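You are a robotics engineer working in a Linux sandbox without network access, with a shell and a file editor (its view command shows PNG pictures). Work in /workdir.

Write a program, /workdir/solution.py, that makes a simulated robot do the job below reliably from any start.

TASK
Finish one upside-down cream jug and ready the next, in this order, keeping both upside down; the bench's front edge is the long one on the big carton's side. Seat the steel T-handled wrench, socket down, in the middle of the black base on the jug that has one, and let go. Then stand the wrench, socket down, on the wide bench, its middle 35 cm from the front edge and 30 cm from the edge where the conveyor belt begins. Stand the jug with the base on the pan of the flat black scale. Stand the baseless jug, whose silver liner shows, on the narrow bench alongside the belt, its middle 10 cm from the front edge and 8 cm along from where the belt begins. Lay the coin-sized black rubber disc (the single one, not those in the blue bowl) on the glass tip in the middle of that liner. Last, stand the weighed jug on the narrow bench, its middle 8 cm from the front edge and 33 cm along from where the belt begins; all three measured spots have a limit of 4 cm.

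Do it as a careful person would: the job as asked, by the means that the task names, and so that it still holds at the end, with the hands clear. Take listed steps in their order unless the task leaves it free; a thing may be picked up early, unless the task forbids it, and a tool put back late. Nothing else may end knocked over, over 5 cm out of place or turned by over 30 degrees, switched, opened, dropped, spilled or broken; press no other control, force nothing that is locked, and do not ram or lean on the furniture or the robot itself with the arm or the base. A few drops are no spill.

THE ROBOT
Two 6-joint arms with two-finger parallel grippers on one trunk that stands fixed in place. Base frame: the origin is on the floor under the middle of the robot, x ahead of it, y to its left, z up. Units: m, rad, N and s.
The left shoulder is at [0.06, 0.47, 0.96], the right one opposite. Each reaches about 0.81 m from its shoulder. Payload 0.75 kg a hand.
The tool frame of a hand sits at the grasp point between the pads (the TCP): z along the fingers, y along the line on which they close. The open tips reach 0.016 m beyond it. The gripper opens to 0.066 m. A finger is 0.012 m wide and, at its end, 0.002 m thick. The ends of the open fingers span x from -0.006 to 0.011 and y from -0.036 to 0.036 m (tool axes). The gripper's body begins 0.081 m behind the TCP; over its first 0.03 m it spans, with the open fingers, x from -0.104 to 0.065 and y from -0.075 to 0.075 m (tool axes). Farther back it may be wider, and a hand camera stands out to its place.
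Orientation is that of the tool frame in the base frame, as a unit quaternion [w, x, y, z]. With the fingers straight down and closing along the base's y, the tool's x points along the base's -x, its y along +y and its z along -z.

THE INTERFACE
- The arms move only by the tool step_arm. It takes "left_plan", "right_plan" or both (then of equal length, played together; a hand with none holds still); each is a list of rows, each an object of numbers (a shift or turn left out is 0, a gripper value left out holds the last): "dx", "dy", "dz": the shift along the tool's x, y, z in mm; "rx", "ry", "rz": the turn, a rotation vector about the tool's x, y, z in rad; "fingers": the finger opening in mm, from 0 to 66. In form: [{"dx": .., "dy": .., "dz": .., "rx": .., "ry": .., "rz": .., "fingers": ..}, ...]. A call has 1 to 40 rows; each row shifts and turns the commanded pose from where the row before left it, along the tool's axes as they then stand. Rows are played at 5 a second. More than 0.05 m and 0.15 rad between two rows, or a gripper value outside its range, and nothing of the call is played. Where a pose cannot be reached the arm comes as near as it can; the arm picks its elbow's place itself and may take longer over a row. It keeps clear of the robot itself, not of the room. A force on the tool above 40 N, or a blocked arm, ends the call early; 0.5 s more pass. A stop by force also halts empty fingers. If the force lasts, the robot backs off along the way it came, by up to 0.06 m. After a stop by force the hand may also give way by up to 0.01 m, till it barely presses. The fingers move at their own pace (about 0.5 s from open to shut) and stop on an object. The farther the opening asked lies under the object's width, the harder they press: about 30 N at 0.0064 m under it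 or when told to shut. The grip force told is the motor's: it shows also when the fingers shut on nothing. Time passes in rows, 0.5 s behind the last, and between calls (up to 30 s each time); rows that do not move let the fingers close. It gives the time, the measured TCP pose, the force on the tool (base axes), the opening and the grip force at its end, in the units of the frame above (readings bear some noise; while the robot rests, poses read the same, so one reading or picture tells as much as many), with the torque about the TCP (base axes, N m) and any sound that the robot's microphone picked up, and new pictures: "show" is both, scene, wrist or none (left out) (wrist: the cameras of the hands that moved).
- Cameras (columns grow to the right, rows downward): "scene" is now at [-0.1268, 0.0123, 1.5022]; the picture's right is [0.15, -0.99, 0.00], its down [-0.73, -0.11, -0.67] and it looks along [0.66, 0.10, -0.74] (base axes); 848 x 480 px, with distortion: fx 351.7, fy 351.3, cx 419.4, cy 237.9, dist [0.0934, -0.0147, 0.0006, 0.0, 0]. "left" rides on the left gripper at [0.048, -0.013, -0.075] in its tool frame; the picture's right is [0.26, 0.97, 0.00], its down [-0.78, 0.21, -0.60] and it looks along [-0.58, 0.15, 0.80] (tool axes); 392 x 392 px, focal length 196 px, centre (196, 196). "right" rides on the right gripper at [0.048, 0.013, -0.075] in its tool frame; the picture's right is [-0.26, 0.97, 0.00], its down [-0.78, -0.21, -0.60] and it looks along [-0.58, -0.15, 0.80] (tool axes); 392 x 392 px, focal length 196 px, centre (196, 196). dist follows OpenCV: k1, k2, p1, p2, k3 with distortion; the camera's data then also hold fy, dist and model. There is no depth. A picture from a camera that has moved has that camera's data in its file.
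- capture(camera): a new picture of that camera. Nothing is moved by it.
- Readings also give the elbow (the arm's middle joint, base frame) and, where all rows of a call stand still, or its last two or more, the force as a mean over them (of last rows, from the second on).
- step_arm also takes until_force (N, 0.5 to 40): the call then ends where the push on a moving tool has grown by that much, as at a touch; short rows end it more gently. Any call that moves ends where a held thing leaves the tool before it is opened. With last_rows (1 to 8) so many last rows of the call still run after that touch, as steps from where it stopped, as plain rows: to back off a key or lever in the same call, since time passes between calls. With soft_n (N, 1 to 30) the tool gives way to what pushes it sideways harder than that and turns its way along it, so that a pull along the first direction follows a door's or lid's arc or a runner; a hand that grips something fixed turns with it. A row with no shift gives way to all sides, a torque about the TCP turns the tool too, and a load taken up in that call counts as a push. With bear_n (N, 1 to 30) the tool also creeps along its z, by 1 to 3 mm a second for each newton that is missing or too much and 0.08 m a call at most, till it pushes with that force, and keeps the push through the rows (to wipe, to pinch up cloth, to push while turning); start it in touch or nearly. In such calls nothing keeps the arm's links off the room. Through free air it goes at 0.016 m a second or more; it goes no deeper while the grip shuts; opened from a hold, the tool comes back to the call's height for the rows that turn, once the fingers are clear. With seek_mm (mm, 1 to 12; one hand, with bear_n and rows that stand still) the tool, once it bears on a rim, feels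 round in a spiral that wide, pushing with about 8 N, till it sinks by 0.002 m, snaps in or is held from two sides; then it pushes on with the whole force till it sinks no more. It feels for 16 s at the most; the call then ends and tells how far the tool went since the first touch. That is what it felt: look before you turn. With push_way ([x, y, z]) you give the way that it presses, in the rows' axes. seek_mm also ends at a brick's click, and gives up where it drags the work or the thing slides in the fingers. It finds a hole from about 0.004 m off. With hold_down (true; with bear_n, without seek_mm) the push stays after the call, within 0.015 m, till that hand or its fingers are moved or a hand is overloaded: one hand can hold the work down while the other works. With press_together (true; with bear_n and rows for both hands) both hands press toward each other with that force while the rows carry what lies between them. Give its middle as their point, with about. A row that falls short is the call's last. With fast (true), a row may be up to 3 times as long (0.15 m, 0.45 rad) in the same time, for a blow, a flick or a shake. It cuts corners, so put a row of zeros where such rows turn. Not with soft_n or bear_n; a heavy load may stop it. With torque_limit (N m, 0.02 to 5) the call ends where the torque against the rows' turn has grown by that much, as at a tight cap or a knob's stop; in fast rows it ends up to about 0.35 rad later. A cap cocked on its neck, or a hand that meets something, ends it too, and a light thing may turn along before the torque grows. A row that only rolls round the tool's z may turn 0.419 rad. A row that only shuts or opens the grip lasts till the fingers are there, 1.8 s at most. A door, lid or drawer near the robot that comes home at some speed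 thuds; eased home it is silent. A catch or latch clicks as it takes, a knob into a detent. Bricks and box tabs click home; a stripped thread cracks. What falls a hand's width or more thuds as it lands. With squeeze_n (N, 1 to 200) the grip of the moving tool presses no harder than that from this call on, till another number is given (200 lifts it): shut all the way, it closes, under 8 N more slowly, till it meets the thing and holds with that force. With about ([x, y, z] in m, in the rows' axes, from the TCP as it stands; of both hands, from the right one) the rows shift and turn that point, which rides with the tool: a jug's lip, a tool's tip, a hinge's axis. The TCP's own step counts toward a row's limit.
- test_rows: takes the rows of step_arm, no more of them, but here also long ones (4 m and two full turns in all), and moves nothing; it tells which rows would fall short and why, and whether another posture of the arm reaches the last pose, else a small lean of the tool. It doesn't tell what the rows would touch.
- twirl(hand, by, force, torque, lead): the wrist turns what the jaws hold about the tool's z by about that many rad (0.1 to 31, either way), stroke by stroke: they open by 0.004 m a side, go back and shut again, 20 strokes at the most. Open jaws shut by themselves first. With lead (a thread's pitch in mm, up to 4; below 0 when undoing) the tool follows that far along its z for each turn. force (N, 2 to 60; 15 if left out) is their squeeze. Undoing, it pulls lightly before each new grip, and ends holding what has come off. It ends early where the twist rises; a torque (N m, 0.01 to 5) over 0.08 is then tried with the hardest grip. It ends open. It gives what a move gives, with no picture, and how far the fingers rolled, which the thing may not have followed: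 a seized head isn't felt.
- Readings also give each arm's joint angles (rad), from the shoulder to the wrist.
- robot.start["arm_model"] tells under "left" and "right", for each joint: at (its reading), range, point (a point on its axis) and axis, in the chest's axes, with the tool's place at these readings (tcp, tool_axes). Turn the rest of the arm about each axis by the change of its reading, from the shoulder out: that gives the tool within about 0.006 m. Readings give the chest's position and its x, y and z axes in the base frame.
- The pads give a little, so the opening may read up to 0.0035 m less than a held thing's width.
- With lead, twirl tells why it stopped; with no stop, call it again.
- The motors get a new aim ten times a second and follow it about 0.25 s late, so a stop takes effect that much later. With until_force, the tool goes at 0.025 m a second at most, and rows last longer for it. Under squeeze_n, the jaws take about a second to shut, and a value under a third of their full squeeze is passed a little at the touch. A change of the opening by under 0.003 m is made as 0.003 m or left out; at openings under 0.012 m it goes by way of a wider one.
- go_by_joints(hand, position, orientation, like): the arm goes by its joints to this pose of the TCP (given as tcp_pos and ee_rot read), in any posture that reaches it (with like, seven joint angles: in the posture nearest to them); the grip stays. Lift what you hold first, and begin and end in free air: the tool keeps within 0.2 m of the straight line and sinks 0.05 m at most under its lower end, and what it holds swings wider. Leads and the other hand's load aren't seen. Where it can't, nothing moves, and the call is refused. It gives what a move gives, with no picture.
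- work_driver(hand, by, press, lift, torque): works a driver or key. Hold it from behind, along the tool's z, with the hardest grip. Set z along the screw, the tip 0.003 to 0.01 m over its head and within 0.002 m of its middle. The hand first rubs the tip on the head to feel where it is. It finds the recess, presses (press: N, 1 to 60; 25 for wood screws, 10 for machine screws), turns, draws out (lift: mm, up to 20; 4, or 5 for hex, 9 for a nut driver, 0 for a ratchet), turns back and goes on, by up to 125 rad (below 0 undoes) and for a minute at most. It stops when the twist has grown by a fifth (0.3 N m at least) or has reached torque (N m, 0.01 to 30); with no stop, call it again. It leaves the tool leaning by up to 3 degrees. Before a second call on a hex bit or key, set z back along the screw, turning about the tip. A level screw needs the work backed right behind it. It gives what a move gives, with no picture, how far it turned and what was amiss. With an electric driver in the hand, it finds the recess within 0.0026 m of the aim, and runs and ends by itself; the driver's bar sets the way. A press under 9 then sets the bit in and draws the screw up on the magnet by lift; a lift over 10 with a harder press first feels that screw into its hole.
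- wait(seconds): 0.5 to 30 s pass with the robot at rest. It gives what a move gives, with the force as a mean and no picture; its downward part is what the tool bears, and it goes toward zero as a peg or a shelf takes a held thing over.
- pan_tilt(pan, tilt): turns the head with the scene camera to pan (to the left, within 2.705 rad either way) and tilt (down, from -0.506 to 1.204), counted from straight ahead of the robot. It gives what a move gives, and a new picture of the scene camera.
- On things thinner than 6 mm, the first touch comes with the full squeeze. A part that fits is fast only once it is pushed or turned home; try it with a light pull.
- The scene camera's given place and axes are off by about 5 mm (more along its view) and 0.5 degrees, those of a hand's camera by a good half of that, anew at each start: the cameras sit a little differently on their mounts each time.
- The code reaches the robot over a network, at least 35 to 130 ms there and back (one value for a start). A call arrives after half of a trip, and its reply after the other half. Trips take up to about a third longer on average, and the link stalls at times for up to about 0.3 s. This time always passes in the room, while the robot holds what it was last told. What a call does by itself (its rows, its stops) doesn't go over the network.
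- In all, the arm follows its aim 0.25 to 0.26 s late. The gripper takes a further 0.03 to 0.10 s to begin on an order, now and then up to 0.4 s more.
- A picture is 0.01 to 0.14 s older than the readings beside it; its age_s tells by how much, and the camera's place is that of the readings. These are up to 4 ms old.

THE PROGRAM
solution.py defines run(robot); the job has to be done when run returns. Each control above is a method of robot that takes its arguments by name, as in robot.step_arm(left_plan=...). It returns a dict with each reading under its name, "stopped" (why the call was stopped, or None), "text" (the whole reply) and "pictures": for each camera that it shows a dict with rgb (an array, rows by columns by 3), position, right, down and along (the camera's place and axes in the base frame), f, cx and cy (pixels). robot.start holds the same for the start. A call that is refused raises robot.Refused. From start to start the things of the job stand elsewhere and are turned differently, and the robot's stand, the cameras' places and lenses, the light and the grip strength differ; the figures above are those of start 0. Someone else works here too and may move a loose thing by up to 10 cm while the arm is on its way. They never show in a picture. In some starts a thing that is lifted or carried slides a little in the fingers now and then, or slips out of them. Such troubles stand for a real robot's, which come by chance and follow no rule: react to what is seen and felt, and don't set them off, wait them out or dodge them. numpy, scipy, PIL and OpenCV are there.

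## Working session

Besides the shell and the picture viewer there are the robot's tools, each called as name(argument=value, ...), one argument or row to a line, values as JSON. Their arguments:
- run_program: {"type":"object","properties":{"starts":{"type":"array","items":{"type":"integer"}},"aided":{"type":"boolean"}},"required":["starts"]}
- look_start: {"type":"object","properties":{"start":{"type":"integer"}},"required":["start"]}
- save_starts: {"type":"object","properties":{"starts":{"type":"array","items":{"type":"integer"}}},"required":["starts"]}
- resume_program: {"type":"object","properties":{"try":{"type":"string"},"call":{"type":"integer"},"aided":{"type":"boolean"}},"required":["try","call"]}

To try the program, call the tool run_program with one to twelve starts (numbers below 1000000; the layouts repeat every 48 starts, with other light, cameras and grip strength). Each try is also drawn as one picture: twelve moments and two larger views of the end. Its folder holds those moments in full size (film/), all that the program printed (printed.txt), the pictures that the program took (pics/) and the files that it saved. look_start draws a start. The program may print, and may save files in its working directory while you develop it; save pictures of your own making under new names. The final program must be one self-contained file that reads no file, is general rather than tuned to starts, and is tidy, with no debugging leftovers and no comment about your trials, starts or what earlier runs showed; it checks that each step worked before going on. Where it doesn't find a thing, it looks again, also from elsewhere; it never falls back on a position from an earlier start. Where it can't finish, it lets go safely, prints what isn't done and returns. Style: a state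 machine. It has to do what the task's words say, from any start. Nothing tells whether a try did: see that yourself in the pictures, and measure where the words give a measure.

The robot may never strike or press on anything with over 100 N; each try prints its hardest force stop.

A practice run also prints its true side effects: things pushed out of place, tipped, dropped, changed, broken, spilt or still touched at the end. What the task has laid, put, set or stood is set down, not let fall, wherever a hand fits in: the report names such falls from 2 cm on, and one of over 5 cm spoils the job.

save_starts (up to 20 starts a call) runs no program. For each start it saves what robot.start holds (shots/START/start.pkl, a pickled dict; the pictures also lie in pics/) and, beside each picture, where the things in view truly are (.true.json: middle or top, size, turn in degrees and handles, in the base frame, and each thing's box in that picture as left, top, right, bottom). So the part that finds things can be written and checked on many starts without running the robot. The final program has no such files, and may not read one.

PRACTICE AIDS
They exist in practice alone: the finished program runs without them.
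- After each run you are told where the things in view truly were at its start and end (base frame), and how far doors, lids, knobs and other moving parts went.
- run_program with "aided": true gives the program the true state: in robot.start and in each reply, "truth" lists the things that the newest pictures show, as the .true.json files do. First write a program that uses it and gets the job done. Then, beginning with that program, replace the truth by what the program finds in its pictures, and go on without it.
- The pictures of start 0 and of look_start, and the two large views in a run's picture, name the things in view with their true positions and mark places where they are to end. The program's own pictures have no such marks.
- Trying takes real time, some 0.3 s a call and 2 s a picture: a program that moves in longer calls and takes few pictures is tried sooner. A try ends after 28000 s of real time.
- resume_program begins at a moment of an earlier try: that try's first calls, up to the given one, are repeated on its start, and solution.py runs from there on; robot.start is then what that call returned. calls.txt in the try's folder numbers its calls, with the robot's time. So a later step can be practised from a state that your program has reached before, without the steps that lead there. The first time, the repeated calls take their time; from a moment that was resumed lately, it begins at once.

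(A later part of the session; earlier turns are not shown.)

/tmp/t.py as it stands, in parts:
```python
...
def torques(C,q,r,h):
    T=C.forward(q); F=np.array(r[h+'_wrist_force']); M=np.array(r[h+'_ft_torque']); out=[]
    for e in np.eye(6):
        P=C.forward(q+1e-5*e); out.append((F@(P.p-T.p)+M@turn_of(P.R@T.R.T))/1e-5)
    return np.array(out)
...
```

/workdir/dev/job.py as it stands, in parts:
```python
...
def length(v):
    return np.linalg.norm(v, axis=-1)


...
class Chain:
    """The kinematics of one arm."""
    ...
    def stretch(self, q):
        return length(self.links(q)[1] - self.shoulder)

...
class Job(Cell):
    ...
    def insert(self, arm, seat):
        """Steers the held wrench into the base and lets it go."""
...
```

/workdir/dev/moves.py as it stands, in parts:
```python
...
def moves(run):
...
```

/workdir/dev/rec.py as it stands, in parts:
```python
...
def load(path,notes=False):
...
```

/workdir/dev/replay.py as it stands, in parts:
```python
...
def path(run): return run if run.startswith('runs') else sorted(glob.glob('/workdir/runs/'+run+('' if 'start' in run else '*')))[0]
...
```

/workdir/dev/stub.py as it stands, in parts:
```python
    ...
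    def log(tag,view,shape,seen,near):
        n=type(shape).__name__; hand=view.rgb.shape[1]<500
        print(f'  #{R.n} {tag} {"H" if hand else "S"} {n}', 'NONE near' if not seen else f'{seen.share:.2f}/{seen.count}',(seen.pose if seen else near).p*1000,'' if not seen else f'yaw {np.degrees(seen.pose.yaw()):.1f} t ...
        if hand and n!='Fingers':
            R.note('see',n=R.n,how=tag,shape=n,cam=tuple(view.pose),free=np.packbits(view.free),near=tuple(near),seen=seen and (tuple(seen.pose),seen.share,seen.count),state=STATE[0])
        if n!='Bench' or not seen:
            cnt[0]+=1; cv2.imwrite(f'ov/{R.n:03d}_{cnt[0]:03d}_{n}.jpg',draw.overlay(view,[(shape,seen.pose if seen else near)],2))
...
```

```bash
cd /workdir && cat src/p2*.py; cat dev/stub.py; cat dev/exp_step.py; cat /tmp/t.py
```

```text
# ---------------------------------------------------------------- seeing

def camera_of(picture):
    u, _, vt = np.linalg.svd(np.array([picture["right"], picture["down"], picture["along"]], float).T)
    return Pose(np.array(picture["position"], float), u @ vt)


class View:
    """A picture with its camera, whose axes are the picture's right, its down and the line of sight."""

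    def __init__(self, picture, pose=None):
        self.pose = pose or camera_of(picture)
        self.focal = np.array([picture["f"], picture.get("fy", picture["f"])], float)
        self.centre = np.array([picture["cx"], picture["cy"]], float) - 0.5
        self.distortion = np.array(picture.get("dist", np.zeros(5)), float)
        self.rgb = picture["rgb"]
        self.image = np.log(cv2.GaussianBlur(picture["rgb"].astype(np.float32), (0, 0), 0.7) + 12)
        soft = cv2.GaussianBlur(self.image, (0, 0), 1.1)
        self.slopes = [cv2.Sobel(soft, cv2.CV_32F, *way, scale=0.125) for way in ((1, 0), (0, 1))]
        self.free = np.pad(np.ones(np.subtract(self.image.shape[:2], 6), np.uint8), 3)

    def project(self, points):
        q = self.pose.local(points)
        depth = np.maximum(q[..., 2], 1e-3)
        x, y = q[..., 0] / depth, q[..., 1] / depth
        if self.distortion.any():
            k1, k2, p1, p2, k3 = self.distortion
            r2 = np.minimum(x * x + y * y, 3.0)
            g = 1 + r2 * (k1 + r2 * (k2 + r2 * k3))
            x, y = x * g + 2 * p1 * x * y + p2 * (r2 + 2 * x * x), y * g + p1 * (r2 + 2 * y * y) + 2 * p2 * x * y
        return np.stack([x, y], -1) * self.focal + self.centre

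    def sample(self, image, pixels):
        flat = np.clip(pixels, -1e4, 1e4).astype(np.float32).reshape(-1, 2)
        sheet = np.pad(flat, ((0, 512 - len(flat) % 512), (0, 0))).reshape(-1, 512, 2)
        values = cv2.remap(image, sheet, None, cv2.INTER_LINEAR).reshape((-1,) + image.shape[2:])
        return values[:len(flat)].reshape(pixels.shape[:-1] + image.shape[2:])

    def sees(self, pixels):
        return self.sample(self.free, pixels) > 0

    def colours(self, points):
        """Logarithms of red, green and blue at those of the points that are in view."""
        pixels = self.project(points)
        return self.sample(self.image, pixels)[self.sees(pixels)]

    def colour(self, points):
        values = self.colours(points)
        return np.median(values, 0) if len(values) else np.full(3, np.nan)

    def hide(self, points):
        """Takes the hull of the points out of the part of the picture that is looked at."""
        points = points[self.pose.local(points)[:, 2] > 0.004]
        if len(points) > 2:
            hull = cv2.convexHull(np.clip(self.project(points), -3000, 3000).round().astype(np.int32))
            cv2.fillPoly(self.free, [hull], 0)
            cv2.polylines(self.free, [hull], True, 0, 4)

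    def without(self, *things):
        """This view less what the given (shape, pose) pairs cover."""
        view = copy(self)
        view.free = self.free.copy()
        for shape, pose in things:
            for points in shape.hulls(pose.local(self.pose.p)):
                view.hide(pose.put(points))
        return view

    def lay(self, rows, pose):
        """Pixels of an outline, and its outward normals in the picture."""
        points = pose.put(rows[:, :3])
        pixels = self.project(points)
        along = self.project(points + 1e-4 * rows[:, 3:6] @ pose.R.T) - pixels
        outward = self.project(points + 1e-4 * rows[:, 6:9] @ pose.R.T) - pixels
        normals = unit(along[:, ::-1] * [1, -1])
        return pixels, normals * np.where((normals * outward).sum(1) < 0, -1, 1)[:, None]

    def match(self, rows, pose, shifts):
        """For each shift of the pose, a score for the outline's points lying on slopes of their kind."""
        normals = self.lay(rows, pose)[1]
        pixels = self.project(pose.put(rows[:, :3]) + shifts[:, None])
        right, down = (self.sample(slope, pixels) for slope in self.slopes)
        across = step_of(right * normals[:, :1] + down * normals[:, 1:], rows[:, 9:])
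        along = step_of(right * normals[:, 1:] - down * normals[:, :1], rows[:, 9:])
        return ((np.clip((across - np.abs(along)) / 0.04, -0.3, 1) - 0.25) * self.sees(pixels)).sum(1)

    def edges(self, pixels, normals, contrast, reach):
        """How far along each normal the best edge of its kind lies, and how much it is to be trusted."""
        steps = np.arange(-reach - 1, reach + 1.01, 0.5)
        at = pixels[:, None] + normals[:, None] * steps[:, None]
        values, seen = self.sample(self.image, at), self.sees(at)
        slope = step_of(values[:, 2:] - values[:, :-2], contrast[:, None]) * (seen[:, 2:] & seen[:, :-2])
        before, here, after, offsets = slope[:, :-2], slope[:, 1:-1], slope[:, 2:], steps[2:-2]
        peaks = np.where((here >= after) & (here > before) & seen[:, 4:] & seen[:, :-4], np.maximum(here, 0), 0)
        best = np.argmax(np.sqrt(peaks) * (1 - 0.5 * (offsets / reach) ** 2), 1)
        a, b, c, peak = (part[np.arange(len(pixels)), best] for part in (before, here, after, peaks))
        between = np.clip(0.25 * (a - c) / np.minimum(a - 2 * b + c, -1e-6), -0.5, 0.5)
        return offsets[best] + between, np.clip(peak / 0.04 - 0.5, 0, 1) * self.sees(pixels)


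def step_of(change, contrast):
    """The size of a change of colour, counted with its sign where a kind of contrast is expected."""
    signed, size = np.einsum("...i,...i", change, contrast), np.sqrt(np.einsum("...i,...i", change, change))
    return np.where(contrast.any(-1), signed, 0.5 * size)


class Sighting(NamedTuple):
    pose: Pose
    share: float    # of the outline in view that lies on edges
    count: int      # points of the outline that lie on edges

    def merit(self):
        """Points on edges count for a sighting, the other points in view against it."""
        return self.count * (1.6 - 0.6 / max(self.share, 0.01))

    def or_better(self, *others):
        """This sighting, unless one of the others is clearly better."""
        best = max(others, key=Sighting.merit)
        return best if best.merit() > self.merit() + max(0.08 * self.merit(), 2) else self


def leading(scored, count):
    return [item for _, item in sorted(scored, key=lambda pair: -pair[0])[:count]]


def fit(view, shape, pose, spread, expected=None, reaches=(6, 4, 2.5, 2, 1.5)):
    """Moves the pose till the outline lies on the picture's edges.

    spread: how far it may lie from the expected pose, as shifts of the shape's top and as turns."""
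    expected, spread, top = expected or pose, np.array(spread, float), shape.top * UP
    for reach in reaches:
        rows = shape.outline(pose.local(view.pose.p))
        pixels, normals = view.lay(rows, pose)
        offsets, trust = view.edges(pixels, normals, rows[:, 9:], reach)
        targets = pixels + normals * offsets[:, None]
        for _ in range(3):
            points, pivot = pose.put(rows[:, :3]), pose.put(top)
            pixels = view.project(points)
            miss = ((targets - pixels) * normals).sum(1)
            pull = np.stack([((view.project(points + 1e-5 * e) - pixels) * normals).sum(1) * 1e5 for e in np.eye(3)], 1)
            J = np.hstack([pull, np.cross(points - pivot, pull)]) * spread
            weight = trust / (1 + (miss / max(0.5, reach / 4)) ** 2)
            off = np.r_[pivot - expected.put(top), turn_of(pose.R @ expected.R.T)] / spread
            step = spread * np.linalg.solve(J.T @ (J * weight[:, None]) + np.eye(6), J.T @ (weight * miss) - off)
            pose = pose.turned(step[3:], pivot).shifted(step[:3])
    count = int(((trust > 0.5) & (np.abs(miss) < 0.9)).sum())
    return Sighting(pose, count / max(view.sees(pixels).sum(), 1), count)


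def search(view, shape, near, extent, turns, most):
    """The poses that suit the picture best: up to extent (x, y, z) from near, turned by one of the turns."""
    step = 2.5 * length(near.put(shape.top * UP) - view.pose.p) / view.focal[0]
    tiles = np.ceil(np.array(extent[:2]) / 0.04).astype(int)
    half = np.r_[extent[:2] / tiles, extent[2]]
    shifts = grid(*[np.linspace(-h, h, 2 * int(h / s + 0.5) + 1) * (h > s / 2) for h, s in zip(half, (step, step, 2 * step))])
    rough = []
    for middle in grid(*[h * np.arange(1 - n, n, 2) for h, n in zip(half, (*tiles, 1))]):
        pose = near.shifted(middle)
        scores = view.match(shape.outline(pose.local(view.pose.p), turning_part=False), pose, shifts)
        rough.append((scores.max(), pose, scores))
    found, is_round = [], len(shape.round_outline(AHEAD + UP)) > 0
    for best, pose, scores in sorted(rough, key=lambda tile: -tile[0])[:2 * most if is_round else None]:
        good = np.argsort(-scores)[:12 if is_round else None]
        for angle in turns:
            turned = pose @ upright(np.zeros(3), angle)
            rows = shape.outline(turned.local(view.pose.p), round_part=False)
            total = scores[good] + view.match(rows, turned, shifts[good])
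            found.append((total.max(), turned.shifted(shifts[good[total.argmax()]])))
    poses = []
    for pose in leading(found, None):
        if len(poses) < most and all(length(pose.p - other.p) > 3 * step or abs(wrap(pose.yaw() - other.yaw())) > 0.5
                                     for other in poses):
            poses.append(pose)
    return poses


def find(view, shape, near, extent, spread, swing=0.12, most=3, sway=0.0):
    """The best sighting up to extent from near, turned by up to swing and tilted by up to sway; or None."""
    swing, found = min(swing, shape.symmetry / 2), []
    turns = np.linspace(-swing, swing, 2 * int(swing / (0.04 if swing < 0.5 else 0.09)) + 1)
    for tilt in grid([0, -sway, sway], [0, -sway, sway], [0])[:9 if sway else 1]:
        for pose in search(view, shape, near.turned(tilt, near.put(shape.top * UP)), np.array(extent), turns, most):
            seen = fit(view, shape, pose, spread, Pose(np.r_[pose.p[:2], near.p[2]], pose.R))
            if (seen.share >= shape.least_share and seen.count >= shape.least_count
                    and (extent[0] < 0.02 or shape.has_colour(view, seen.pose))):
                found.append(seen)
        if any(seen.share > 0.8 for seen in found):
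            break
    return max(found, key=Sighting.merit, default=None)


def refit(view, shape, seen, guesses, shifts, spread, reaches):
    """The sighting, or a clearly better one that starts from a shifted guess, or from a turn about its axis."""
    tried = []
    for pose in guesses:
        scores = view.match(shape.outline(pose.local(view.pose.p), turning_part=False), pose, shifts)
        tried.append((scores.max(), pose.shifted(shifts[scores.argmax()])))
    seen = seen.or_better(*[fit(view, shape, pose, spread, reaches=reaches) for pose in leading(tried, 8)])
    spun = [seen.pose @ upright(np.zeros(3), by) for by in np.linspace(-0.24, 0.24, 8)] if shape.symmetry else []
    return seen.or_better(seen, *[fit(view, shape, pose, spread, reaches=(3, 2, 1.5)) for pose in spun])


def find_held(view, shape, tool, last):
    """The best sighting of a thing that may have slid or swung between the pads since its last pose."""
    spread = [0.0015] * 3 + [0.02] * 3 if isinstance(shape, Disc) else [0.004] * 3 + [0.06, 0.06, 0.015]
    unmoved, best = fit(view, shape, last, [1e-6] * 6, reaches=(1.5,)), fit(view, shape, last, spread)
    if best.share < 0.8:
        shifts = grid(np.linspace(-0.015, 0.015, 21), [-0.002, 0, 0.002], np.linspace(-0.006, 0.015, 12)) @ tool.R.T
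        level = unit(np.cross(tool.R[:, 1], UP))
        guesses = [last.turned(swing * tool.R[:, 1] + roll * level, tool.p)
                   for swing, roll in grid(np.linspace(-0.3, 0.3, 11), np.linspace(-0.12, 0.12, 5))]
        best = refit(view, shape, best, guesses, shifts, spread, (6, 4, 2.5, 2, 1.5))
    return unmoved.or_better(best)


def find_resting(view, shape, seat):
    """The best sighting of a thing that lies in its seat, or beside it and leaning."""
    spread, reaches = [0.003, 0.003, 0.003, 0.06, 0.06, 0.04], (3, 2.5, 2, 1.5)
    best = fit(view, shape, seat, spread, reaches=reaches)
    guesses = [seat.turned(lean * heading(toward), seat.p)
               for lean, toward in [(0.0, 0.0), *grid(shape.leanings, np.arange(12) * np.pi / 6)]]
    for extent, enough in ((0.012, 0.88), (0.026, 0.7)):
        if best.share < enough:
            shifts = grid(*[np.arange(-extent, extent + 0.001, 0.0015)] * 2, [0.0, 0.004, 0.008])
            best = refit(view, shape, best, guesses, shifts, spread, reaches)
    return best


def find_fingers(pictures, stated, opening):
    """How the dark fingers lie if their hand's camera sits as stated, from the brightest pixels of its pictures."""
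    view = View(dict(pictures[0], rgb=np.max([picture["rgb"] for picture in pictures], 0)), stated)
    fingers, home = Fingers(opening), upright(np.zeros(3))
    rows, shifts = fingers.turning_outline(None), grid(*[np.arange(-10, 11) / 1000] * 3)
    rows = rows[rows[:, 2] > 0.0]
    grey, normals = cv2.GaussianBlur(view.image.mean(2), (0, 0), 1.3), view.lay(rows, home)[1]
    pixels = view.project(rows[:, :3] + shifts[:, None])
    outside = np.minimum(view.sample(grey, pixels + 2 * normals), view.sample(grey, pixels + 6 * normals))
    rough = home.shifted(shifts[(outside - view.sample(grey, pixels - 2 * normals)).sum(1).argmax()])
    return fit(view, fingers, rough, [0.003] * 3 + [0.005] * 3, home, reaches=(3, 2.5, 2))
import sys, os, time, traceback
sys.path.insert(0,'/workdir/dev')
import importlib, job, rec, draw
import numpy as np, cv2
from job import *
def instrument(R):
    np.set_printoptions(linewidth=200,suppress=True,precision=1)
    os.makedirs('ov',exist_ok=True)
    NAMES={'BasedJug':'based vacuum jug','BaselessJug':'baseless vacuum jug','WrenchedJug':'based vacuum jug','Wrench':'socket wrench','Disc':'rubber tip guard'}
    depth=[0]; cnt=[0]; STATE=[""]
    def log(tag,view,shape,seen,near):
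        n=type(shape).__name__; hand=view.rgb.shape[1]<500
        print(f'  #{R.n} {tag} {"H" if hand else "S"} {n}', 'NONE near' if not seen else f'{seen.share:.2f}/{seen.count}',(seen.pose if seen else near).p*1000,'' if not seen else f'yaw {np.degrees(seen.pose.yaw()):.1f} tilt {np.degrees(seen.pose.tilt()[:2])} d {(seen.pose.put(shape.top*UP)-near.put(shape.top*UP))*1000}')
        if hand and n!='Fingers':
            R.note('see',n=R.n,how=tag,shape=n,cam=tuple(view.pose),free=np.packbits(view.free),near=tuple(near),seen=seen and (tuple(seen.pose),seen.share,seen.count),state=STATE[0])
        if n!='Bench' or not seen:
            cnt[0]+=1; cv2.imwrite(f'ov/{R.n:03d}_{cnt[0]:03d}_{n}.jpg',draw.overlay(view,[(shape,seen.pose if seen else near)],2))
    f0,fit0=job.find,job.fit
    def find(view,shape,near,*a,**k):
        depth[0]+=1; s=f0(view,shape,near,*a,**k); depth[0]-=1; log('find',view,shape,s,near); return s
    def fit(view,shape,pose,*a,**k):
        s=fit0(view,shape,pose,*a,**k)
        if not depth[0] and len(k.get('reaches',()))!=8: log('fit',view,shape,s,pose)
        return s
    fh0=job.find_held
    def find_held(view,shape,tool,last):
        depth[0]+=1; s=fh0(view,shape,tool,last); depth[0]-=1; log('held',view,shape,s,last); return s
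    fr0=job.find_resting
    def find_resting(view,shape,seat):
        depth[0]+=1; s=fr0(view,shape,seat); depth[0]-=1; log('rest',view,shape,s,seat); return s
    job.find,job.fit,job.find_held,job.find_resting=find,fit,find_held,find_resting
    def axis(t): return upright(t['centre'],np.radians(t['yaw'])).put(np.array([-.025,0,-.121]))
    def true_miss(name,under):
        try:
            a=rec.thing(R.truth,NAMES[type(SHAPES[name]).__name__]); b=rec.thing(R.truth,NAMES[type(SHAPES[under]).__name__])
            d=np.array(a['centre'])-axis(b); d[2]=a['centre'][2]-a['size'][2]/2-b['foot_top_z'][0]-SHAPES[under].SEAT
            return f"true {d*1000} t{a['tilt']} dyaw {wrap(a['yaw']-b['yaw']-45,90)}"
        except Exception as e: return 'true ?'

    def truth(only=None):
        out=[]
        for t in R.truth or []:
            if t['name'] in (NAMES.values() if only is None else [NAMES[type(SHAPES[only]).__name__]]) and 'centre' in t and t['centre'][0]<.8: out.append(f"{t['name'][:8]} {np.array(t['centre'])*1000} y{t['yaw']:.0f} t{t['tilt']} z{t['foot_top_z'][0]}")
        return '; '.join(out)
    def trace(cls,name,show=None):
        f=getattr(cls,name)
        def g(self,*a,**k):
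            t=time.process_time(); n=R.n
            if show is None: STATE[0]=name; print(f'#{R.n} {name} t={R.last.get("clock")}',truth() if name in Job.STEPS else '')
            r=f(self,*a,**k)
            if show: print(f'  #{n}-{R.n} {name}',show(self,a,r),f'cpu {time.process_time()-t:.1f}')
            return r
        setattr(cls,name,g)
    for s in list(Job.STEPS)+['let_go']: trace(Job,s)
    def choice(s,a,r):
        if not r: return None
        arm,h,g=r; T=s.things[a[0]]@h.tool
        return f'{arm.hand} z {T.R[:,2].round(2).tolist()} p {T.p*1000} q {np.degrees(arm.solve(T))} dyaw {np.degrees(wrap(g.yaw()-s.things[a[0]].yaw())):.0f} q {np.degrees(arm.solve(g@h.tool))}'
    trace(Cell,'choose',choice)
    trace(Job,'compare',lambda s,a,r:f'est {r[0].R@r[1].p*1000} {np.degrees(turn_of(r[1].R))} '+true_miss(a[0].load.name,JUG_OF[a[0].load.name]))
    trace(Job,'is_seated',lambda s,a,r:f'{r} '+true_miss(a[0],JUG_OF[a[0]]))
    trace(Arm,'inch',lambda s,a,r:f'{a[0]*1000} lead {(s.friction(s.joints())[0]-s.lag())*1000}')
    trace(Cell,'straddle_disc',lambda s,a,r:f'{(r@a[1].tool).local(a[0].tool().p)*1000}')
    ff0=job.find_fingers
    def find_fingers(p,*a):
        depth[0]+=1; s=ff0(p,*a); depth[0]-=1; print(f'  #{R.n} fingers {len(p)} {s.share:.2f} {s.pose.p*1000}'); return s
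    job.find_fingers=find_fingers
    call0=Arm.call
    def call(s,n,**k):
        try: return call0(s,n,**k)
        except Trouble as t: print(f'  #{R.n} STOP stretch {s.stretch(s.joints()):.3f}',str(t)[:150]); raise
    Arm.call=call
    trace(Cell,'take',lambda s,a,r:f'w {a[0].width()*1000:.1f} off {a[0].offset*1000} skew {np.degrees(turn_of(a[0].skew))} held-nominal {(a[2].tool@a[0].load.pose).put(a[2].tool.p)*1000-a[2].tool.p*1000}')
    trace(Cell,'check_load',lambda s,a,r:f'w {a[0].width()*1000:.1f} '+truth(a[0].load.name))
    trace(Arm,'touch_down',lambda s,a,r:f'{r} lag {(s.read_pose().p-s.aim.p)*1000} F {s.read("wrist_force")}')
    trace(Arm,'by_joints',lambda s,a,r:f'{np.degrees(a[0])} {np.degrees(s.joints())} t {R.last["clock"]}')
    trace(Cell,'calibrate',lambda s,a,r:a[0].mount.p*1000)
def run(robot):
    sys.stdout=open('out.txt','w',buffering=1)
    import shutil; shutil.copy('/workdir/dev/job.py','job.py')
    R=rec.Rec(robot); instrument(R)
    try: job.run(R)
    except Exception: traceback.print_exc(file=sys.stdout)
    print('calls',R.n,'clock',R.last.get('clock'))
    sys.stdout=sys.__stdout__
    print(''.join(l for l in open('out.txt') if l[0] not in ' #')[-700:])
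import sys; sys.path.insert(0,'/workdir/dev')
from job import *; import job, rec
def run(robot):
    sys.stdout=open('out.txt','w',buffering=1)
    np.set_printoptions(linewidth=250,suppress=True,precision=1)
    R=rec.Rec(robot); J=Job(R); a=J.arms['right']
    a.by_joints(a.joints()-np.array([0,.03,0,0,0,0]))
    c=a.inverse(a.aim,a.joints()); print(np.degrees(c))
    for j in (0,3,4,2,1):
        q0=a.joints(); p0=a.read_pose().p; e=np.eye(6)[j]; Jv=(a.forward(q0+1e-4*e).p-a.forward(q0).p)/1e-4
        print('joint',j,'lever',Jv*1000)
        st=0.001 if j in (0,3,4) else 0.002 if j==2 else 0.003
        for sg,n in ((-1,14),(1,24),(-1,10)):
            out=[];side=[]
            for k in range(n):
                c=c+sg*st*e; a.send([a.forward(c)])
                d=a.read_pose().p-p0; out.append(d@Jv/(Jv@Jv)*1000); side.append(length(d-Jv*(d@Jv)/(Jv@Jv))*1000)
            print(sg,np.array(out),'side',np.round(max(side),1),'dq',(a.joints()-q0)*1000)
    sys.stdout=sys.__stdout__; print(open('out.txt').read())
import sys
from moves import *
def torques(C,q,r,h):
    T=C.forward(q); F=np.array(r[h+'_wrist_force']); M=np.array(r[h+'_ft_torque']); out=[]
    for e in np.eye(6):
        P=C.forward(q+1e-5*e); out.append((F@(P.p-T.p)+M@turn_of(P.R@T.R.T))/1e-5)
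    return np.array(out)
if __name__=='__main__':
  run,h=sys.argv[1:3]; L=rec.load('/workdir/runs/'+run); C=Chain(h)
  for m in moves(run):
    if m['h']==h and int(sys.argv[3])<=m['n']<=int(sys.argv[4]):
        print(m['n'],'dq',(m['q']-m['q0'])[1:3]*1000,'lag',(m['q']-m['c'][-1])[[1,2,4]]*1000,'tau',torques(C,m['q'],L[m['n']][2],h)[[1,2,4]].round(2).tolist(),'F',m['F'],'s %.3f r %.2f'%(C.stretch(m['q']),length((m['p']-C.shoulder)[:2])),'g',m['g'])
```

```bash
cd /workdir && ls runs | tail -8 && cat dev/lg.py | head -30 && cat /tmp/i.py && grep -E "inch|compare" runs/026_start4/out.txt | head -50 | cut -c1-190
```

```text
024_start12
024_start2
024_start4
025_start4
026_start12
026_start2
026_start4
026_start6
import sys,glob,re
run=sorted(glob.glob('/workdir/runs/'+sys.argv[1]+('' if 'start' in sys.argv[1] else '*')))[0]
a,b=(int(x) for x in (sys.argv[2:4] or (0,9999))); pat=sys.argv[4] if len(sys.argv)>4 else ' S | cpu nothing'
n=0
for l in open(run+'/out.txt'):
    m=re.match(r'\s*#(\d+)(?:-(\d+))?',l)
    if m: n=int(m.group(2) or m.group(1))
    if a<=n<=b and not re.search(pat,l):
        l=re.sub(r' cpu .*| \(right hand\)| \(left hand\)|; the commanded pose.*','',l.rstrip()); l=re.sub(r'(\d)\.(?=[ \]])',r'\1',l); l=re.sub(r'\[ +','[',re.sub(r'(?<=\S) +',' ',l)).replace(' ]',']').replace(' t0 z0.72;',';')
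        print(l[:210])
from moves import *
M=[m for m in moves(sys.argv[1]) if int(sys.argv[2])<=m['n']<=int(sys.argv[3])]
p0=M[0]['p']; C=Chain(M[0]['h']); L=rec.load('/workdir/runs/'+sys.argv[1])
q0=None
for m in M:
    q=C.inverse(pose(L[m['n']][2],m['h']),m['q']); q0=q if q0 is None else q0
    print(m['n'],'p',(m['p']-p0)*1000,'q',(q-q0)*1000,'c',(m['c'][-1]-q0)*1000)
  #22-23 compare est [ 41.1 -38.2  46.4] [-2.5  2.1 -1.4] true [ 41.2 -38.5  46. ] t2 dyaw -1.0 cpu 2.0
  #25-26 compare est [ 0.  -1.8 14.7] [ 0.3  0.2 -0.1] true [ 0.2 -2.5 15. ] t1 dyaw 0.0 cpu 1.5
  #26-28 inch [-0.   1.8 -0. ] lead [ 4.8 -5.6 -1.   1.   1.6 -2.3] cpu 0.0
  #28-29 compare est [ 0.4  0.1 15.3] [ 0.4 -0.3  0.4] true [ 0.2 -0.5 16. ] t1 dyaw 1.0 cpu 1.8
  #29-69 inch [ -0.4  -0.1 -14.3] lead [ 0.3 15.5 -0.2  1.   1.5 -1.2] cpu 0.1
  #69-70 compare est [-1.  -3.6 11.9] [-1.   0.6  1. ] true [-1.8 -3.5 12. ] t1 dyaw 2.0 cpu 1.9
  #72-73 compare est [ 0.8  0.3 17.5] [-0.  -0.1  0.2] true [-0.8 -0.5 18. ] t1 dyaw 1.0 cpu 1.8
  #73-113 inch [ -0.8  -0.3 -16.5] lead [-0.1 16.1 -4.1  1.8  4.  -1.9] cpu 0.1
  #113-114 compare est [-2.5 -2.2  9.9] [-0.4  1.  -0.2] true [-2.8 -2.5 10. ] t0 dyaw 1.0 cpu 1.7
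  #116-117 compare est [-0.3  1.7 16.8] [-0.1 -0.5  0.3] true [ 0.2  0.5 17. ] t1 dyaw 1.0 cpu 1.8
  #117-125 inch [ 0.3 -1.7 -0. ] lead [ 0.  -4.1  2.1  0.3 -9.7 -0.5] cpu 0.0
  #125-126 compare est [-0.1 -0.6 18.5] [-0.2 -0.5  0. ] true [ 0.2 -1.5 19. ] t1 dyaw 1.0 cpu 1.7
  #126-166 inch [  0.1   0.6 -17.5] lead [ 2.  15.7  0.8 -1.   0.4 -1.1] cpu 0.1
  #166-167 compare est [-1.4 -3.5 16.6] [-0.1  0.6 -0.5] true [-1.8 -3.5 17. ] t0 dyaw 0.0 cpu 1.9
  #169-170 compare est [-0.1 -1.  17. ] [ 0.1 -0.2 -0.3] true [-0.8 -0.5 17. ] t1 dyaw 1.0 cpu 1.9
  #170-210 inch [  0.1   1.  -16. ] lead [-0.4 11.2  2.5 -1.   5.3  1.2] cpu 0.1
  #210-211 compare est [-2.8 -2.1 19. ] [-0.5  1.4 -0.4] true [-2.8 -1.5 19. ] t1 dyaw 0.0 cpu 1.9
  #213-214 compare est [ 1.   1.7 13.9] [ 0.2 -0.1  0. ] true [ 0.2  0.5 14. ] t1 dyaw 1.0 cpu 1.8
  #214-216 inch [-1.  -1.7 -0. ] lead [ 0.4 -6.2  1.  -2.4  2.4  2. ] cpu 0.0
  #216-217 compare est [ 0.1 -0.7 14. ] [0.1 0.5 0.1] true [-0.8 -2.5 14. ] t1 dyaw 1.0 cpu 1.8
  #217-257 inch [ -0.1   0.7 -13. ] lead [ 0.8 10.9  2.8 -0.3 -2.  -0.3] cpu 0.1
  #257-258 compare est [-2.8 -4.1 14. ] [-0.4  1.3  0.6] true [-2.8 -3.5 14. ] t0 dyaw 1.0 cpu 1.6
  #260-261 compare est [ 0.3  0.  18. ] [ 0.  -0.5 -0.3] true [ 1.2 -0.5 18. ] t1 dyaw 1.0 cpu 1.8
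  #261-282 inch [ -0.3  -0.  -17. ] lead [-1.  33.9 -0.8  0.1 11.3  0.7] cpu 0.1
  #282-283 compare est [ 0.5 -1.8  9.1] [-1.3  1.5 -0.3] true [ 1.2 -1.5  9. ] t1 dyaw 1.0 cpu 1.8
  #285-286 compare est [ 0.  -0.  12.6] [-1.   0.4  0.3] true [-1.8  1.5 13. ] t1 dyaw 1.0 cpu 1.9
  #286-322 inch [ -0.    0.  -11.6] lead [ 7.8 36.4  0.7  2.1 12.7  1.5] cpu 0.1
  #322-323 compare est [-1.6 -1.1  9.2] [-1.4  2.1  0.6] true [-1.8 -0.5  9. ] t2 dyaw 1.0 cpu 1.9
  #325-326 compare est [ 1.8  3.3 13.4] [-0.2 -1.2  0.1] true [ 1.2 -0.5 13. ] t2 dyaw 1.0 cpu 1.8
  #326-330 inch [-1.8 -3.3 -0. ] lead [-0.5 -4.4 -4.2 -2.5  5.7 -0.8] cpu 0.0
  #330-331 compare est [-1.3 -1.2 12.3] [-0.2 -0.2 -0.3] true [-1.8 -4.5 12. ] t1 dyaw 1.0 cpu 1.7
  #331-337 inch [ 1.3  1.2 -0. ] lead [-0.1 -2.9 -6.2 -0.5  9.3  1.1] cpu 0.0
  #337-338 compare est [ 0.2  0.3 11.4] [-0.2 -0.8 -0.3] true [-0.8 -3.5 11. ] t2 dyaw 1.0 cpu 1.7
  #338-378 inch [ -0.2  -0.3 -10.4] lead [-0.7 15.5  1.3  1.  -0.5 -1.1] cpu 0.1
  #378-379 compare est [-1.  -3.3 10.4] [-0.4 -0.3 -0.3] true [-1.8 -4.5 10. ] t1 dyaw 1.0 cpu 2.0
  #384-385 compare est [ 32.6 -26.5  55.4] [-1.3 -1.4 -0.7] true [ 31.2 -29.5  53. ] t2 dyaw 1.0 cpu 2.6
  #387-388 compare est [-0.1 -1.7 12. ] [-0.   0.3 -0.1] true [ 0.2 -3.5 12. ] t1 dyaw 1.0 cpu 1.9
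  #388-391 inch [ 0.1  1.7 -0. ] lead [ 4.  -6.7  0.  -0.3 -5.5  1.5] cpu 0.0
  #391-392 compare est [-0.1 -0.1 12.3] [ 0.1  0.1 -0. ] true [ 0.2 -1.5 12. ] t1 dyaw 1.0 cpu 1.8
  #392-432 inch [  0.1   0.1 -11.3] lead [-4.9 36.9  1.   4.8 10.9 -2.7] cpu 0.1
  #432-433 compare est [-0.5 -4.2  8.6] [-3.7  3.   0.2] true [-1.2 -3.5 10. ] t4 dyaw 1.0 cpu 1.5
  #435-436 compare est [ 1.  -2.4 13.1] [-0.6 -0.6 -0. ] true [-0.2 -3.5 13. ] t1 dyaw 0.0 cpu 1.8
  #436-438 inch [-1.   2.4 -0. ] lead [ 0.9 -5.1 -3.   3.4  2.5 -1.5] cpu 0.0
  #438-439 compare est [ 0.6  0.9 11.1] [-0.5 -1.4  0.3] true [-0.2 -0.5 11. ] t2 dyaw 1.0 cpu 1.8
  #439-469 inch [ -0.6  -0.9 -10.1] lead [ 1.6 27.4 -2.5 -2.1  4.1  2.4] cpu 0.1
  #469-470 compare est [0.7 1.2 1.7] [-0.3 -2.   0.2] true [-0.2 -0.5  2. ] t3 dyaw 0.0 cpu 1.9
  #634-635 compare est [-22.3 -80.2 148. ] [ 7.9  1.7 -0.6] true [-27.8 -82.5 149. ] t6 dyaw -10.0 cpu 0.2
  #636-637 compare est [-0.4 -2.2 40.9] [-0.5 -0.2 -0.4] true [-2.8 -3.5 43. ] t4 dyaw -10.0 cpu 0.2
  #639-640 compare est [-2.  -1.5 15.3] [-2.6 -1.8 -0.1] true [-1.8 -0.5 15. ] t4 dyaw -10.0 cpu 0.6
  #641-642 compare est [-0.1  1.7 15.7] [ 0.2 -0.1 -0. ] true [ 0.2  2.5 15. ] t2 dyaw -10.0 cpu 0.1
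```

View /workdir/start0/pics/000_scene.png

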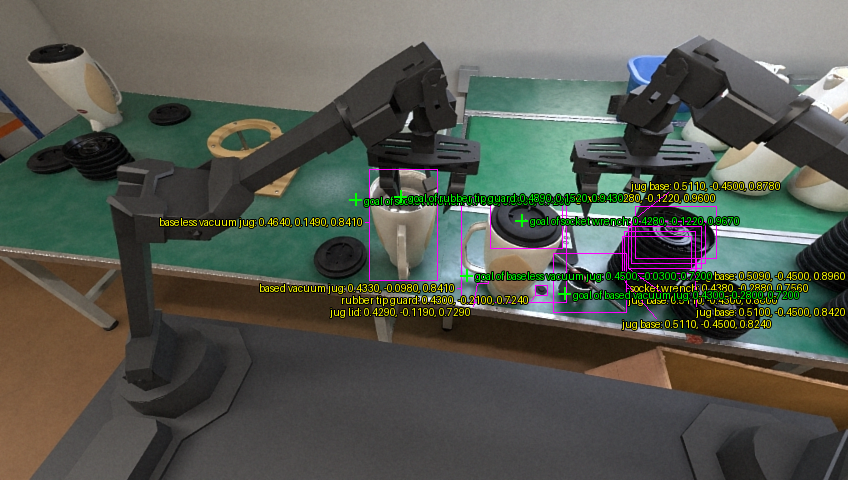

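```bash
cd /workdir && cat dev/moves.py && ls runs/026_start4 runs/026_start4/ov | head -20; ls; cat > /tmp/names.py <<'E'
import sys,json,glob
for f in sorted(glob.glob('/workdir/shots/12/pics/*scene*.true.json')+glob.glob('/workdir/shots/12/*scene*.true.json'))[:1]:
    d=json.load(open(f)); 
    for t in (d if isinstance(d,list) else d.get('things',d)):
        print(t.get('name'),t.get('centre'),t.get('size'))
E
python3 /tmp/names.py | head -40
```

```text
"""per-call joint moves from a run's log: start q, commanded start/end, end q"""
import sys; sys.path.insert(0,'/workdir/dev')
from job import *; import rec,glob
np.set_printoptions(suppress=True,precision=1,linewidth=220)
def pose(r,h):
    w,x,y,z=r[h+'_ee_rot']; return Pose(np.array(r[h+'_tcp_pos']),Rotation.from_quat([x,y,z,w]).as_matrix())
def moves(run):
    L=rec.load('/workdir/runs/'+run); aim={h:pose(L[0][2],h) for h in SIDE}; out=[]
    for n,(nm,k,r) in enumerate(L[1:],1):
        for h in SIDE:
            C=Chain(h); q0=np.delete(L[n-1][2][h+'_joint angles'],2); A=[aim[h]]
            if nm=='go_by_joints' and k['hand']==h:
                w,x,y,z=k['orientation']; aim[h]=Pose(np.array(k['position']),Rotation.from_quat([x,y,z,w]).as_matrix()); continue
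            elif nm=='step_arm' and h+'_plan' in k:
                for w in k[h+'_plan']: aim[h]=aim[h]@Pose(np.array([w.get(a,0) for a in('dx','dy','dz')])/1000,turn([w.get(a,0) for a in('rx','ry','rz')])); A.append(aim[h])
            else: continue
            if r['stopped'] or 'out of reach' in r.get('text',''): aim[h]=pose(r,h); continue
            q=np.delete(r[h+'_joint angles'],2); c=[C.inverse(a,q) for a in A]
            if any(x is None for x in c): continue
            out.append(dict(n=n,h=h,q0=q0,q=q,c=np.array(c),w=r[h+'_gripper_width'],g=r[h+'_grip_force'],p=pose(r,h).p,t=r['clock'],F=np.array(r[h+'_wrist_force'])))
    return out
if __name__=='__main__':
    for m in moves(sys.argv[1]):
        if int(sys.argv[2])<=m['n']<=int(sys.argv[3]):
            print(m['n'],len(m['c'])-1,' | '.join('%6.1f %5.1f %5.1f'%((m['c'][-1]-m['c'][0])[j]*1e3,(m['q']-m['q0'])[j]*1e3,(m['q']-m['c'][-1])[j]*1e3) for j in range(6)))
runs/026_start4:
calls.txt
film
film.png
job.py
log.pkl
out.txt
ov
pics
printed.txt
solution.py

runs/026_start4/ov:
009_001_BasedJug.jpg
009_002_BaselessJug.jpg
009_003_Stack.jpg
009_004_Wrench.jpg
009_005_Wrench.jpg
011_006_Wrench.jpg
013_007_Wrench.jpg
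build.sh
dev
pics
py
runs
shots
solution.py
src
src_bak_0340
src_bak_0430
start0
tab.py
view
socket wrench [0.438, -0.338, 0.756] [0.22, 0.07, 0.072]
jug base [0.428, -0.172, 0.96] [0.144, 0.144, 0.028]
end bench None [1.46, 0.82]
based vacuum jug [0.433, -0.148, 0.841] [0.205, 0.155, 0.242]
baseless vacuum jug [0.492, 0.097, 0.841] [0.205, 0.155, 0.242]
rubber tip guard [0.43, -0.26, 0.724] [0.029, 0.029, 0.008]
glass tip of the liner None [0.032, 0.032]
jug lid [0.429, -0.169, 0.729] None
jug base [0.509, -0.5, 0.896] [0.144, 0.144, 0.028]
```

```bash
cd /workdir && ls runs/026_start12/pics | head -8; cat > /tmp/lift.py <<'E'
import sys,glob,os
sys.path.insert(0,'/tmp'); sys.path.insert(0,'/workdir/dev')
from moves import *
from t import torques
rows=[]
for run in sorted(os.listdir('/workdir/runs')):
    if int(run[:3])<15 or not os.path.exists(f'/workdir/runs/{run}/log.pkl'): continue
    try: M=moves(run); L=rec.load('/workdir/runs/'+run)
    except Exception as e: continue
    for m in M:
        C=Chain(m['h'])
        if m['g']>20 and m['w']>0.001 and (m['q']-m['q0'])[1]<-0.01 and (m['c'][-1]-m['c'][-2])[1]<=1e-4:
            r=length((m['p']-C.shoulder)[:2]); tau=torques(C,m['q'],L[m['n']][2],m['h'])
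            rows.append((r,C.stretch(m['q']),(m['q']-m['q0'])[1]*1e3,(m['q']-m['q0'])[2]*1e3,(m['q']-m['c'][-1])[1]*1e3,(m['q']-m['c'][-1])[2]*1e3,tau[1],tau[2],m['w']*1e3,run,m['n']))
rows.sort()
for r in rows[::max(1,len(rows)//25)]+rows[-14:]: print('r %.2f s %.3f dq %6.0f %6.0f lag %5.1f %5.1f tau %5.1f %5.1f w %4.1f %s %d'%r)
E
./py /tmp/lift.py
```

```text
000_left.json
000_left.png
000_right.json
000_right.png
000_scene.json
000_scene.png
001_left.json
001_left.png
r 0.22 s 0.416 dq   -785    545 lag  21.1  10.1 tau   1.1  -3.0 w  7.0 026_start2 1775
r 0.23 s 0.407 dq   -846    569 lag  16.1   4.6 tau   0.7  -2.9 w  7.0 026_start2 328
r 0.35 s 0.313 dq    -89    -13 lag  32.6   9.9 tau   6.0   4.7 w  7.2 026_start6 22
r 0.38 s 0.335 dq    -68    -12 lag  38.1   4.5 tau   5.6   3.3 w  8.3 015_start4 20
r 0.39 s 0.418 dq    -13     41 lag  35.9  -4.0 tau   1.9  -4.1 w 23.2 017_start1 274
r 0.41 s 0.331 dq    -85     -4 lag  36.4  15.0 tau   6.4   3.3 w 10.6 017_start1 63
r 0.43 s 0.359 dq    -78     -9 lag  39.6   8.4 tau   6.8   4.7 w  7.4 019_start0 21
r 0.44 s 0.480 dq    -30     40 lag  38.8  -4.0 tau   1.5  -4.3 w  6.8 026_start6 328
r 0.46 s 0.439 dq    -12    -73 lag  39.0  22.1 tau   7.0   4.8 w 22.6 016_start4 103
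r 0.47 s 0.473 dq    -23    -95 lag  44.5  12.6 tau   7.2   5.0 w 23.2 019_start1 86
r 0.47 s 0.447 dq    -13      7 lag  43.0  -1.8 tau   2.4  -4.2 w 23.1 024_start4 112
r 0.48 s 0.522 dq    -63    169 lag  48.2 -11.5 tau   1.8  -4.9 w  8.3 015_start4 25
r 0.48 s 0.517 dq    -38     75 lag  13.4 -13.0 tau  -0.6  -2.6 w  7.3 026_start12 52
r 0.48 s 0.505 dq    -10     18 lag  40.5   0.9 tau   1.4  -5.0 w  7.2 026_start4 116
r 0.48 s 0.552 dq   -125    274 lag  47.3   0.4 tau   0.5  -6.2 w  8.1 017_start4 26
r 0.50 s 0.537 dq    -13    -30 lag  49.4   3.9 tau   6.9   4.8 w  7.4 019_start0 91
r 0.51 s 0.497 dq    -45     72 lag  59.3   5.4 tau   2.1  -4.4 w  7.0 026_start2 1542
r 0.51 s 0.536 dq    -18    -47 lag  44.7  12.0 tau   6.6   4.9 w  7.0 019_start0 61
r 0.51 s 0.498 dq    -32     47 lag  44.2  -0.3 tau   1.7  -4.7 w  7.0 026_start2 372
r 0.51 s 0.510 dq    -14     70 lag  10.1   2.8 tau  -0.5  -2.6 w  7.0 026_start2 332
r 0.51 s 0.514 dq    -19     38 lag   9.6  -2.0 tau  -0.2  -2.4 w  7.0 026_start2 60
r 0.51 s 0.543 dq   -110    237 lag  49.7 -14.9 tau   0.8  -5.8 w  7.4 019_start0 26
r 0.51 s 0.523 dq    -26     89 lag  63.3  -4.1 tau   2.2  -5.1 w  4.5 019_start1 140
r 0.54 s 0.433 dq   -168    221 lag  56.3   9.7 tau   4.3  -2.3 w  6.0 026_start2 2156
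r 0.55 s 0.508 dq    -20     42 lag  52.0   1.5 tau   3.9  -3.8 w 22.6 016_start4 108
r 0.61 s 0.469 dq   -178    171 lag  52.4  -0.7 tau   6.7  -0.2 w  4.2 019_start1 58
r 0.64 s 0.507 dq    -33    -70 lag  69.3  18.7 tau   9.2   5.7 w  6.7 017_start1 104
r 0.66 s 0.499 dq    -25    113 lag  46.6  -1.2 tau   7.5   0.7 w  7.9 015_start4 55
r 0.67 s 0.539 dq    -14     28 lag  51.8  -1.0 tau   4.1  -3.1 w  8.3 016_start4 50
r 0.65 s 0.502 dq   -220    270 lag  61.4 -22.7 tau   7.6   0.9 w  5.9 017_start4 53
r 0.65 s 0.495 dq    -67    157 lag  58.4  -3.4 tau   6.9  -0.1 w  8.1 016_start4 56
r 0.65 s 0.501 dq    -56    168 lag  51.5  -3.1 tau   7.4   0.4 w 10.4 015_start4 78
r 0.65 s 0.501 dq    -42    -61 lag  51.9  14.6 tau   7.5   4.7 w  4.2 019_start1 55
r 0.66 s 0.499 dq    -25    113 lag  46.6  -1.2 tau   7.5   0.7 w  7.9 015_start4 55
r 0.66 s 0.527 dq    -10    -40 lag  51.8  15.9 tau   9.6   6.0 w 10.6 015_start4 76
r 0.66 s 0.521 dq    -22    125 lag  58.5  -4.3 tau   5.8  -1.5 w  8.1 016_start4 54
r 0.67 s 0.526 dq    -42    110 lag  50.3  -1.8 tau   5.0  -1.7 w  7.9 015_start4 50
r 0.67 s 0.525 dq    -30    -79 lag  70.2  15.2 tau   8.8   5.8 w  7.6 017_start4 82
r 0.67 s 0.539 dq    -14     28 lag  51.8  -1.0 tau   4.1  -3.1 w  8.3 016_start4 50
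r 0.67 s 0.522 dq    -31    -58 lag  66.8  18.1 tau   9.2   6.1 w  6.9 024_start4 78
r 0.68 s 0.533 dq    -34    -63 lag  51.8  14.6 tau   8.6   5.5 w  5.9 017_start4 50
r 0.68 s 0.539 dq    -42    146 lag  57.7 -13.6 tau   5.2  -1.3 w  5.4 015_start4 95
r 0.68 s 0.541 dq    -21    -89 lag  53.9   5.5 tau   9.2   6.0 w  6.9 019_start4 81
```

```bash
cd /workdir && ls -t dev | head -60 | tr '\n' ' '; echo; ls shots | tr '\n' ' '; cat dev/rec.py | head -70
```

```text
__pycache__ job.py stub.py exp_step.py moves.py mo.py fl.py ed.py t_bl4.py t_bl3.py t_bl2.py t_bl.py t_held.py t_disc6.py t_disc5.py state.pkl t_disc4.py t_disc3.py t_disc2.py t_disc.py pairs.py bundle2.py stiff.py rec.py state.py seen.py replay.py exp_disc.py lg.py t_hold.py draw.py ov.py t_bench.py t_rect.py t_yaw.py t_scene.py hv.py bundle.py t_mask.py t_over.py fric2.py fric.py fing3.pkl fing3.py data.py gshape.py show.py ex.py arm.py kp.py base.py fing2.py fing.py fr.py rect.py hyst.py dims.npy cal2.py cal1.py vis.py 
0 1 10 11 12 13 14 15 16 17 18 19 2 20 21 22 23 24 25 26 27 28 29 3 4 5 6 7 8 9 import pickle, cv2, numpy as np, time, copy
def pack(r):
    r=dict(r); r.pop('text',None) if len(r.get('text',''))>3000 else None
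    P={}
    for k,c in r.get('pictures',{}).items():
        c=dict(c); c['rgb']=cv2.imencode('.png',c['rgb'],[cv2.IMWRITE_PNG_COMPRESSION,1])[1]; P[k]=c
    r['pictures']=P
    return r
def unpack(r):
    for c in r.get('pictures',{}).values():
        if c['rgb'].ndim<3: c['rgb']=cv2.imdecode(c['rgb'],cv2.IMREAD_COLOR)
    return r
class Rec:
    def __init__(s,robot):
        s.robot=robot; s.start=robot.start; s.Refused=robot.Refused; s.f=open('log.pkl','wb'); s.n=0
        s.last=robot.start; s.truth=robot.start.get('truth')
        pickle.dump(('start',{},pack(robot.start)),s.f)
    def __getattr__(s,name):
        def call(**kw):
            try: r=getattr(s.robot,name)(**kw)
            except s.Refused as e:
                s.note('refused',n=s.n,name=name,kw=kw,why=str(e)); print(f'  #{s.n} REFUSED {name} {e}'); raise
            s.n+=1; s.last=r
            if 'truth' in r: s.truth=r['truth']
            pickle.dump((name,kw,pack(r)),s.f); s.f.flush()
            return r
        return call
    def note(s,tag,**kw):
        pickle.dump(('note',dict(tag=tag,**kw),{}),s.f); s.f.flush()
def load(path,notes=False):
    import os
    if os.path.isdir(path): path+='/log.pkl'
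    out=[]
    with open(path,'rb') as f:
        while True:
            try: n,k,r=pickle.load(f)
            except EOFError: break
            if n=='note' and not notes: continue
            out.append((n,k,unpack(r)))
    return out
def thing(truth,name,near=None):
    T=[t for t in truth if t['name']==name]
    if near is not None: T.sort(key=lambda t:np.linalg.norm(np.array(t.get('centre',t.get('top')))[:len(near)]-near))
    return T[0] if T else None
def restore(J,m):
    S=pickle.load(open('/workdir/dev/state.pkl','rb'))
    def back(x): return getattr(m,x[0])(*[back(v) for v in x[1]]) if isinstance(x,tuple) and isinstance(x[0],str) else x
    for h,d in S['arms'].items():
        for n,v in d.items(): setattr(J.arms[h],n,back(v))
    J.things={n:back(p) for n,p in S['things'].items()}; J.bench=back(S['bench'])
```

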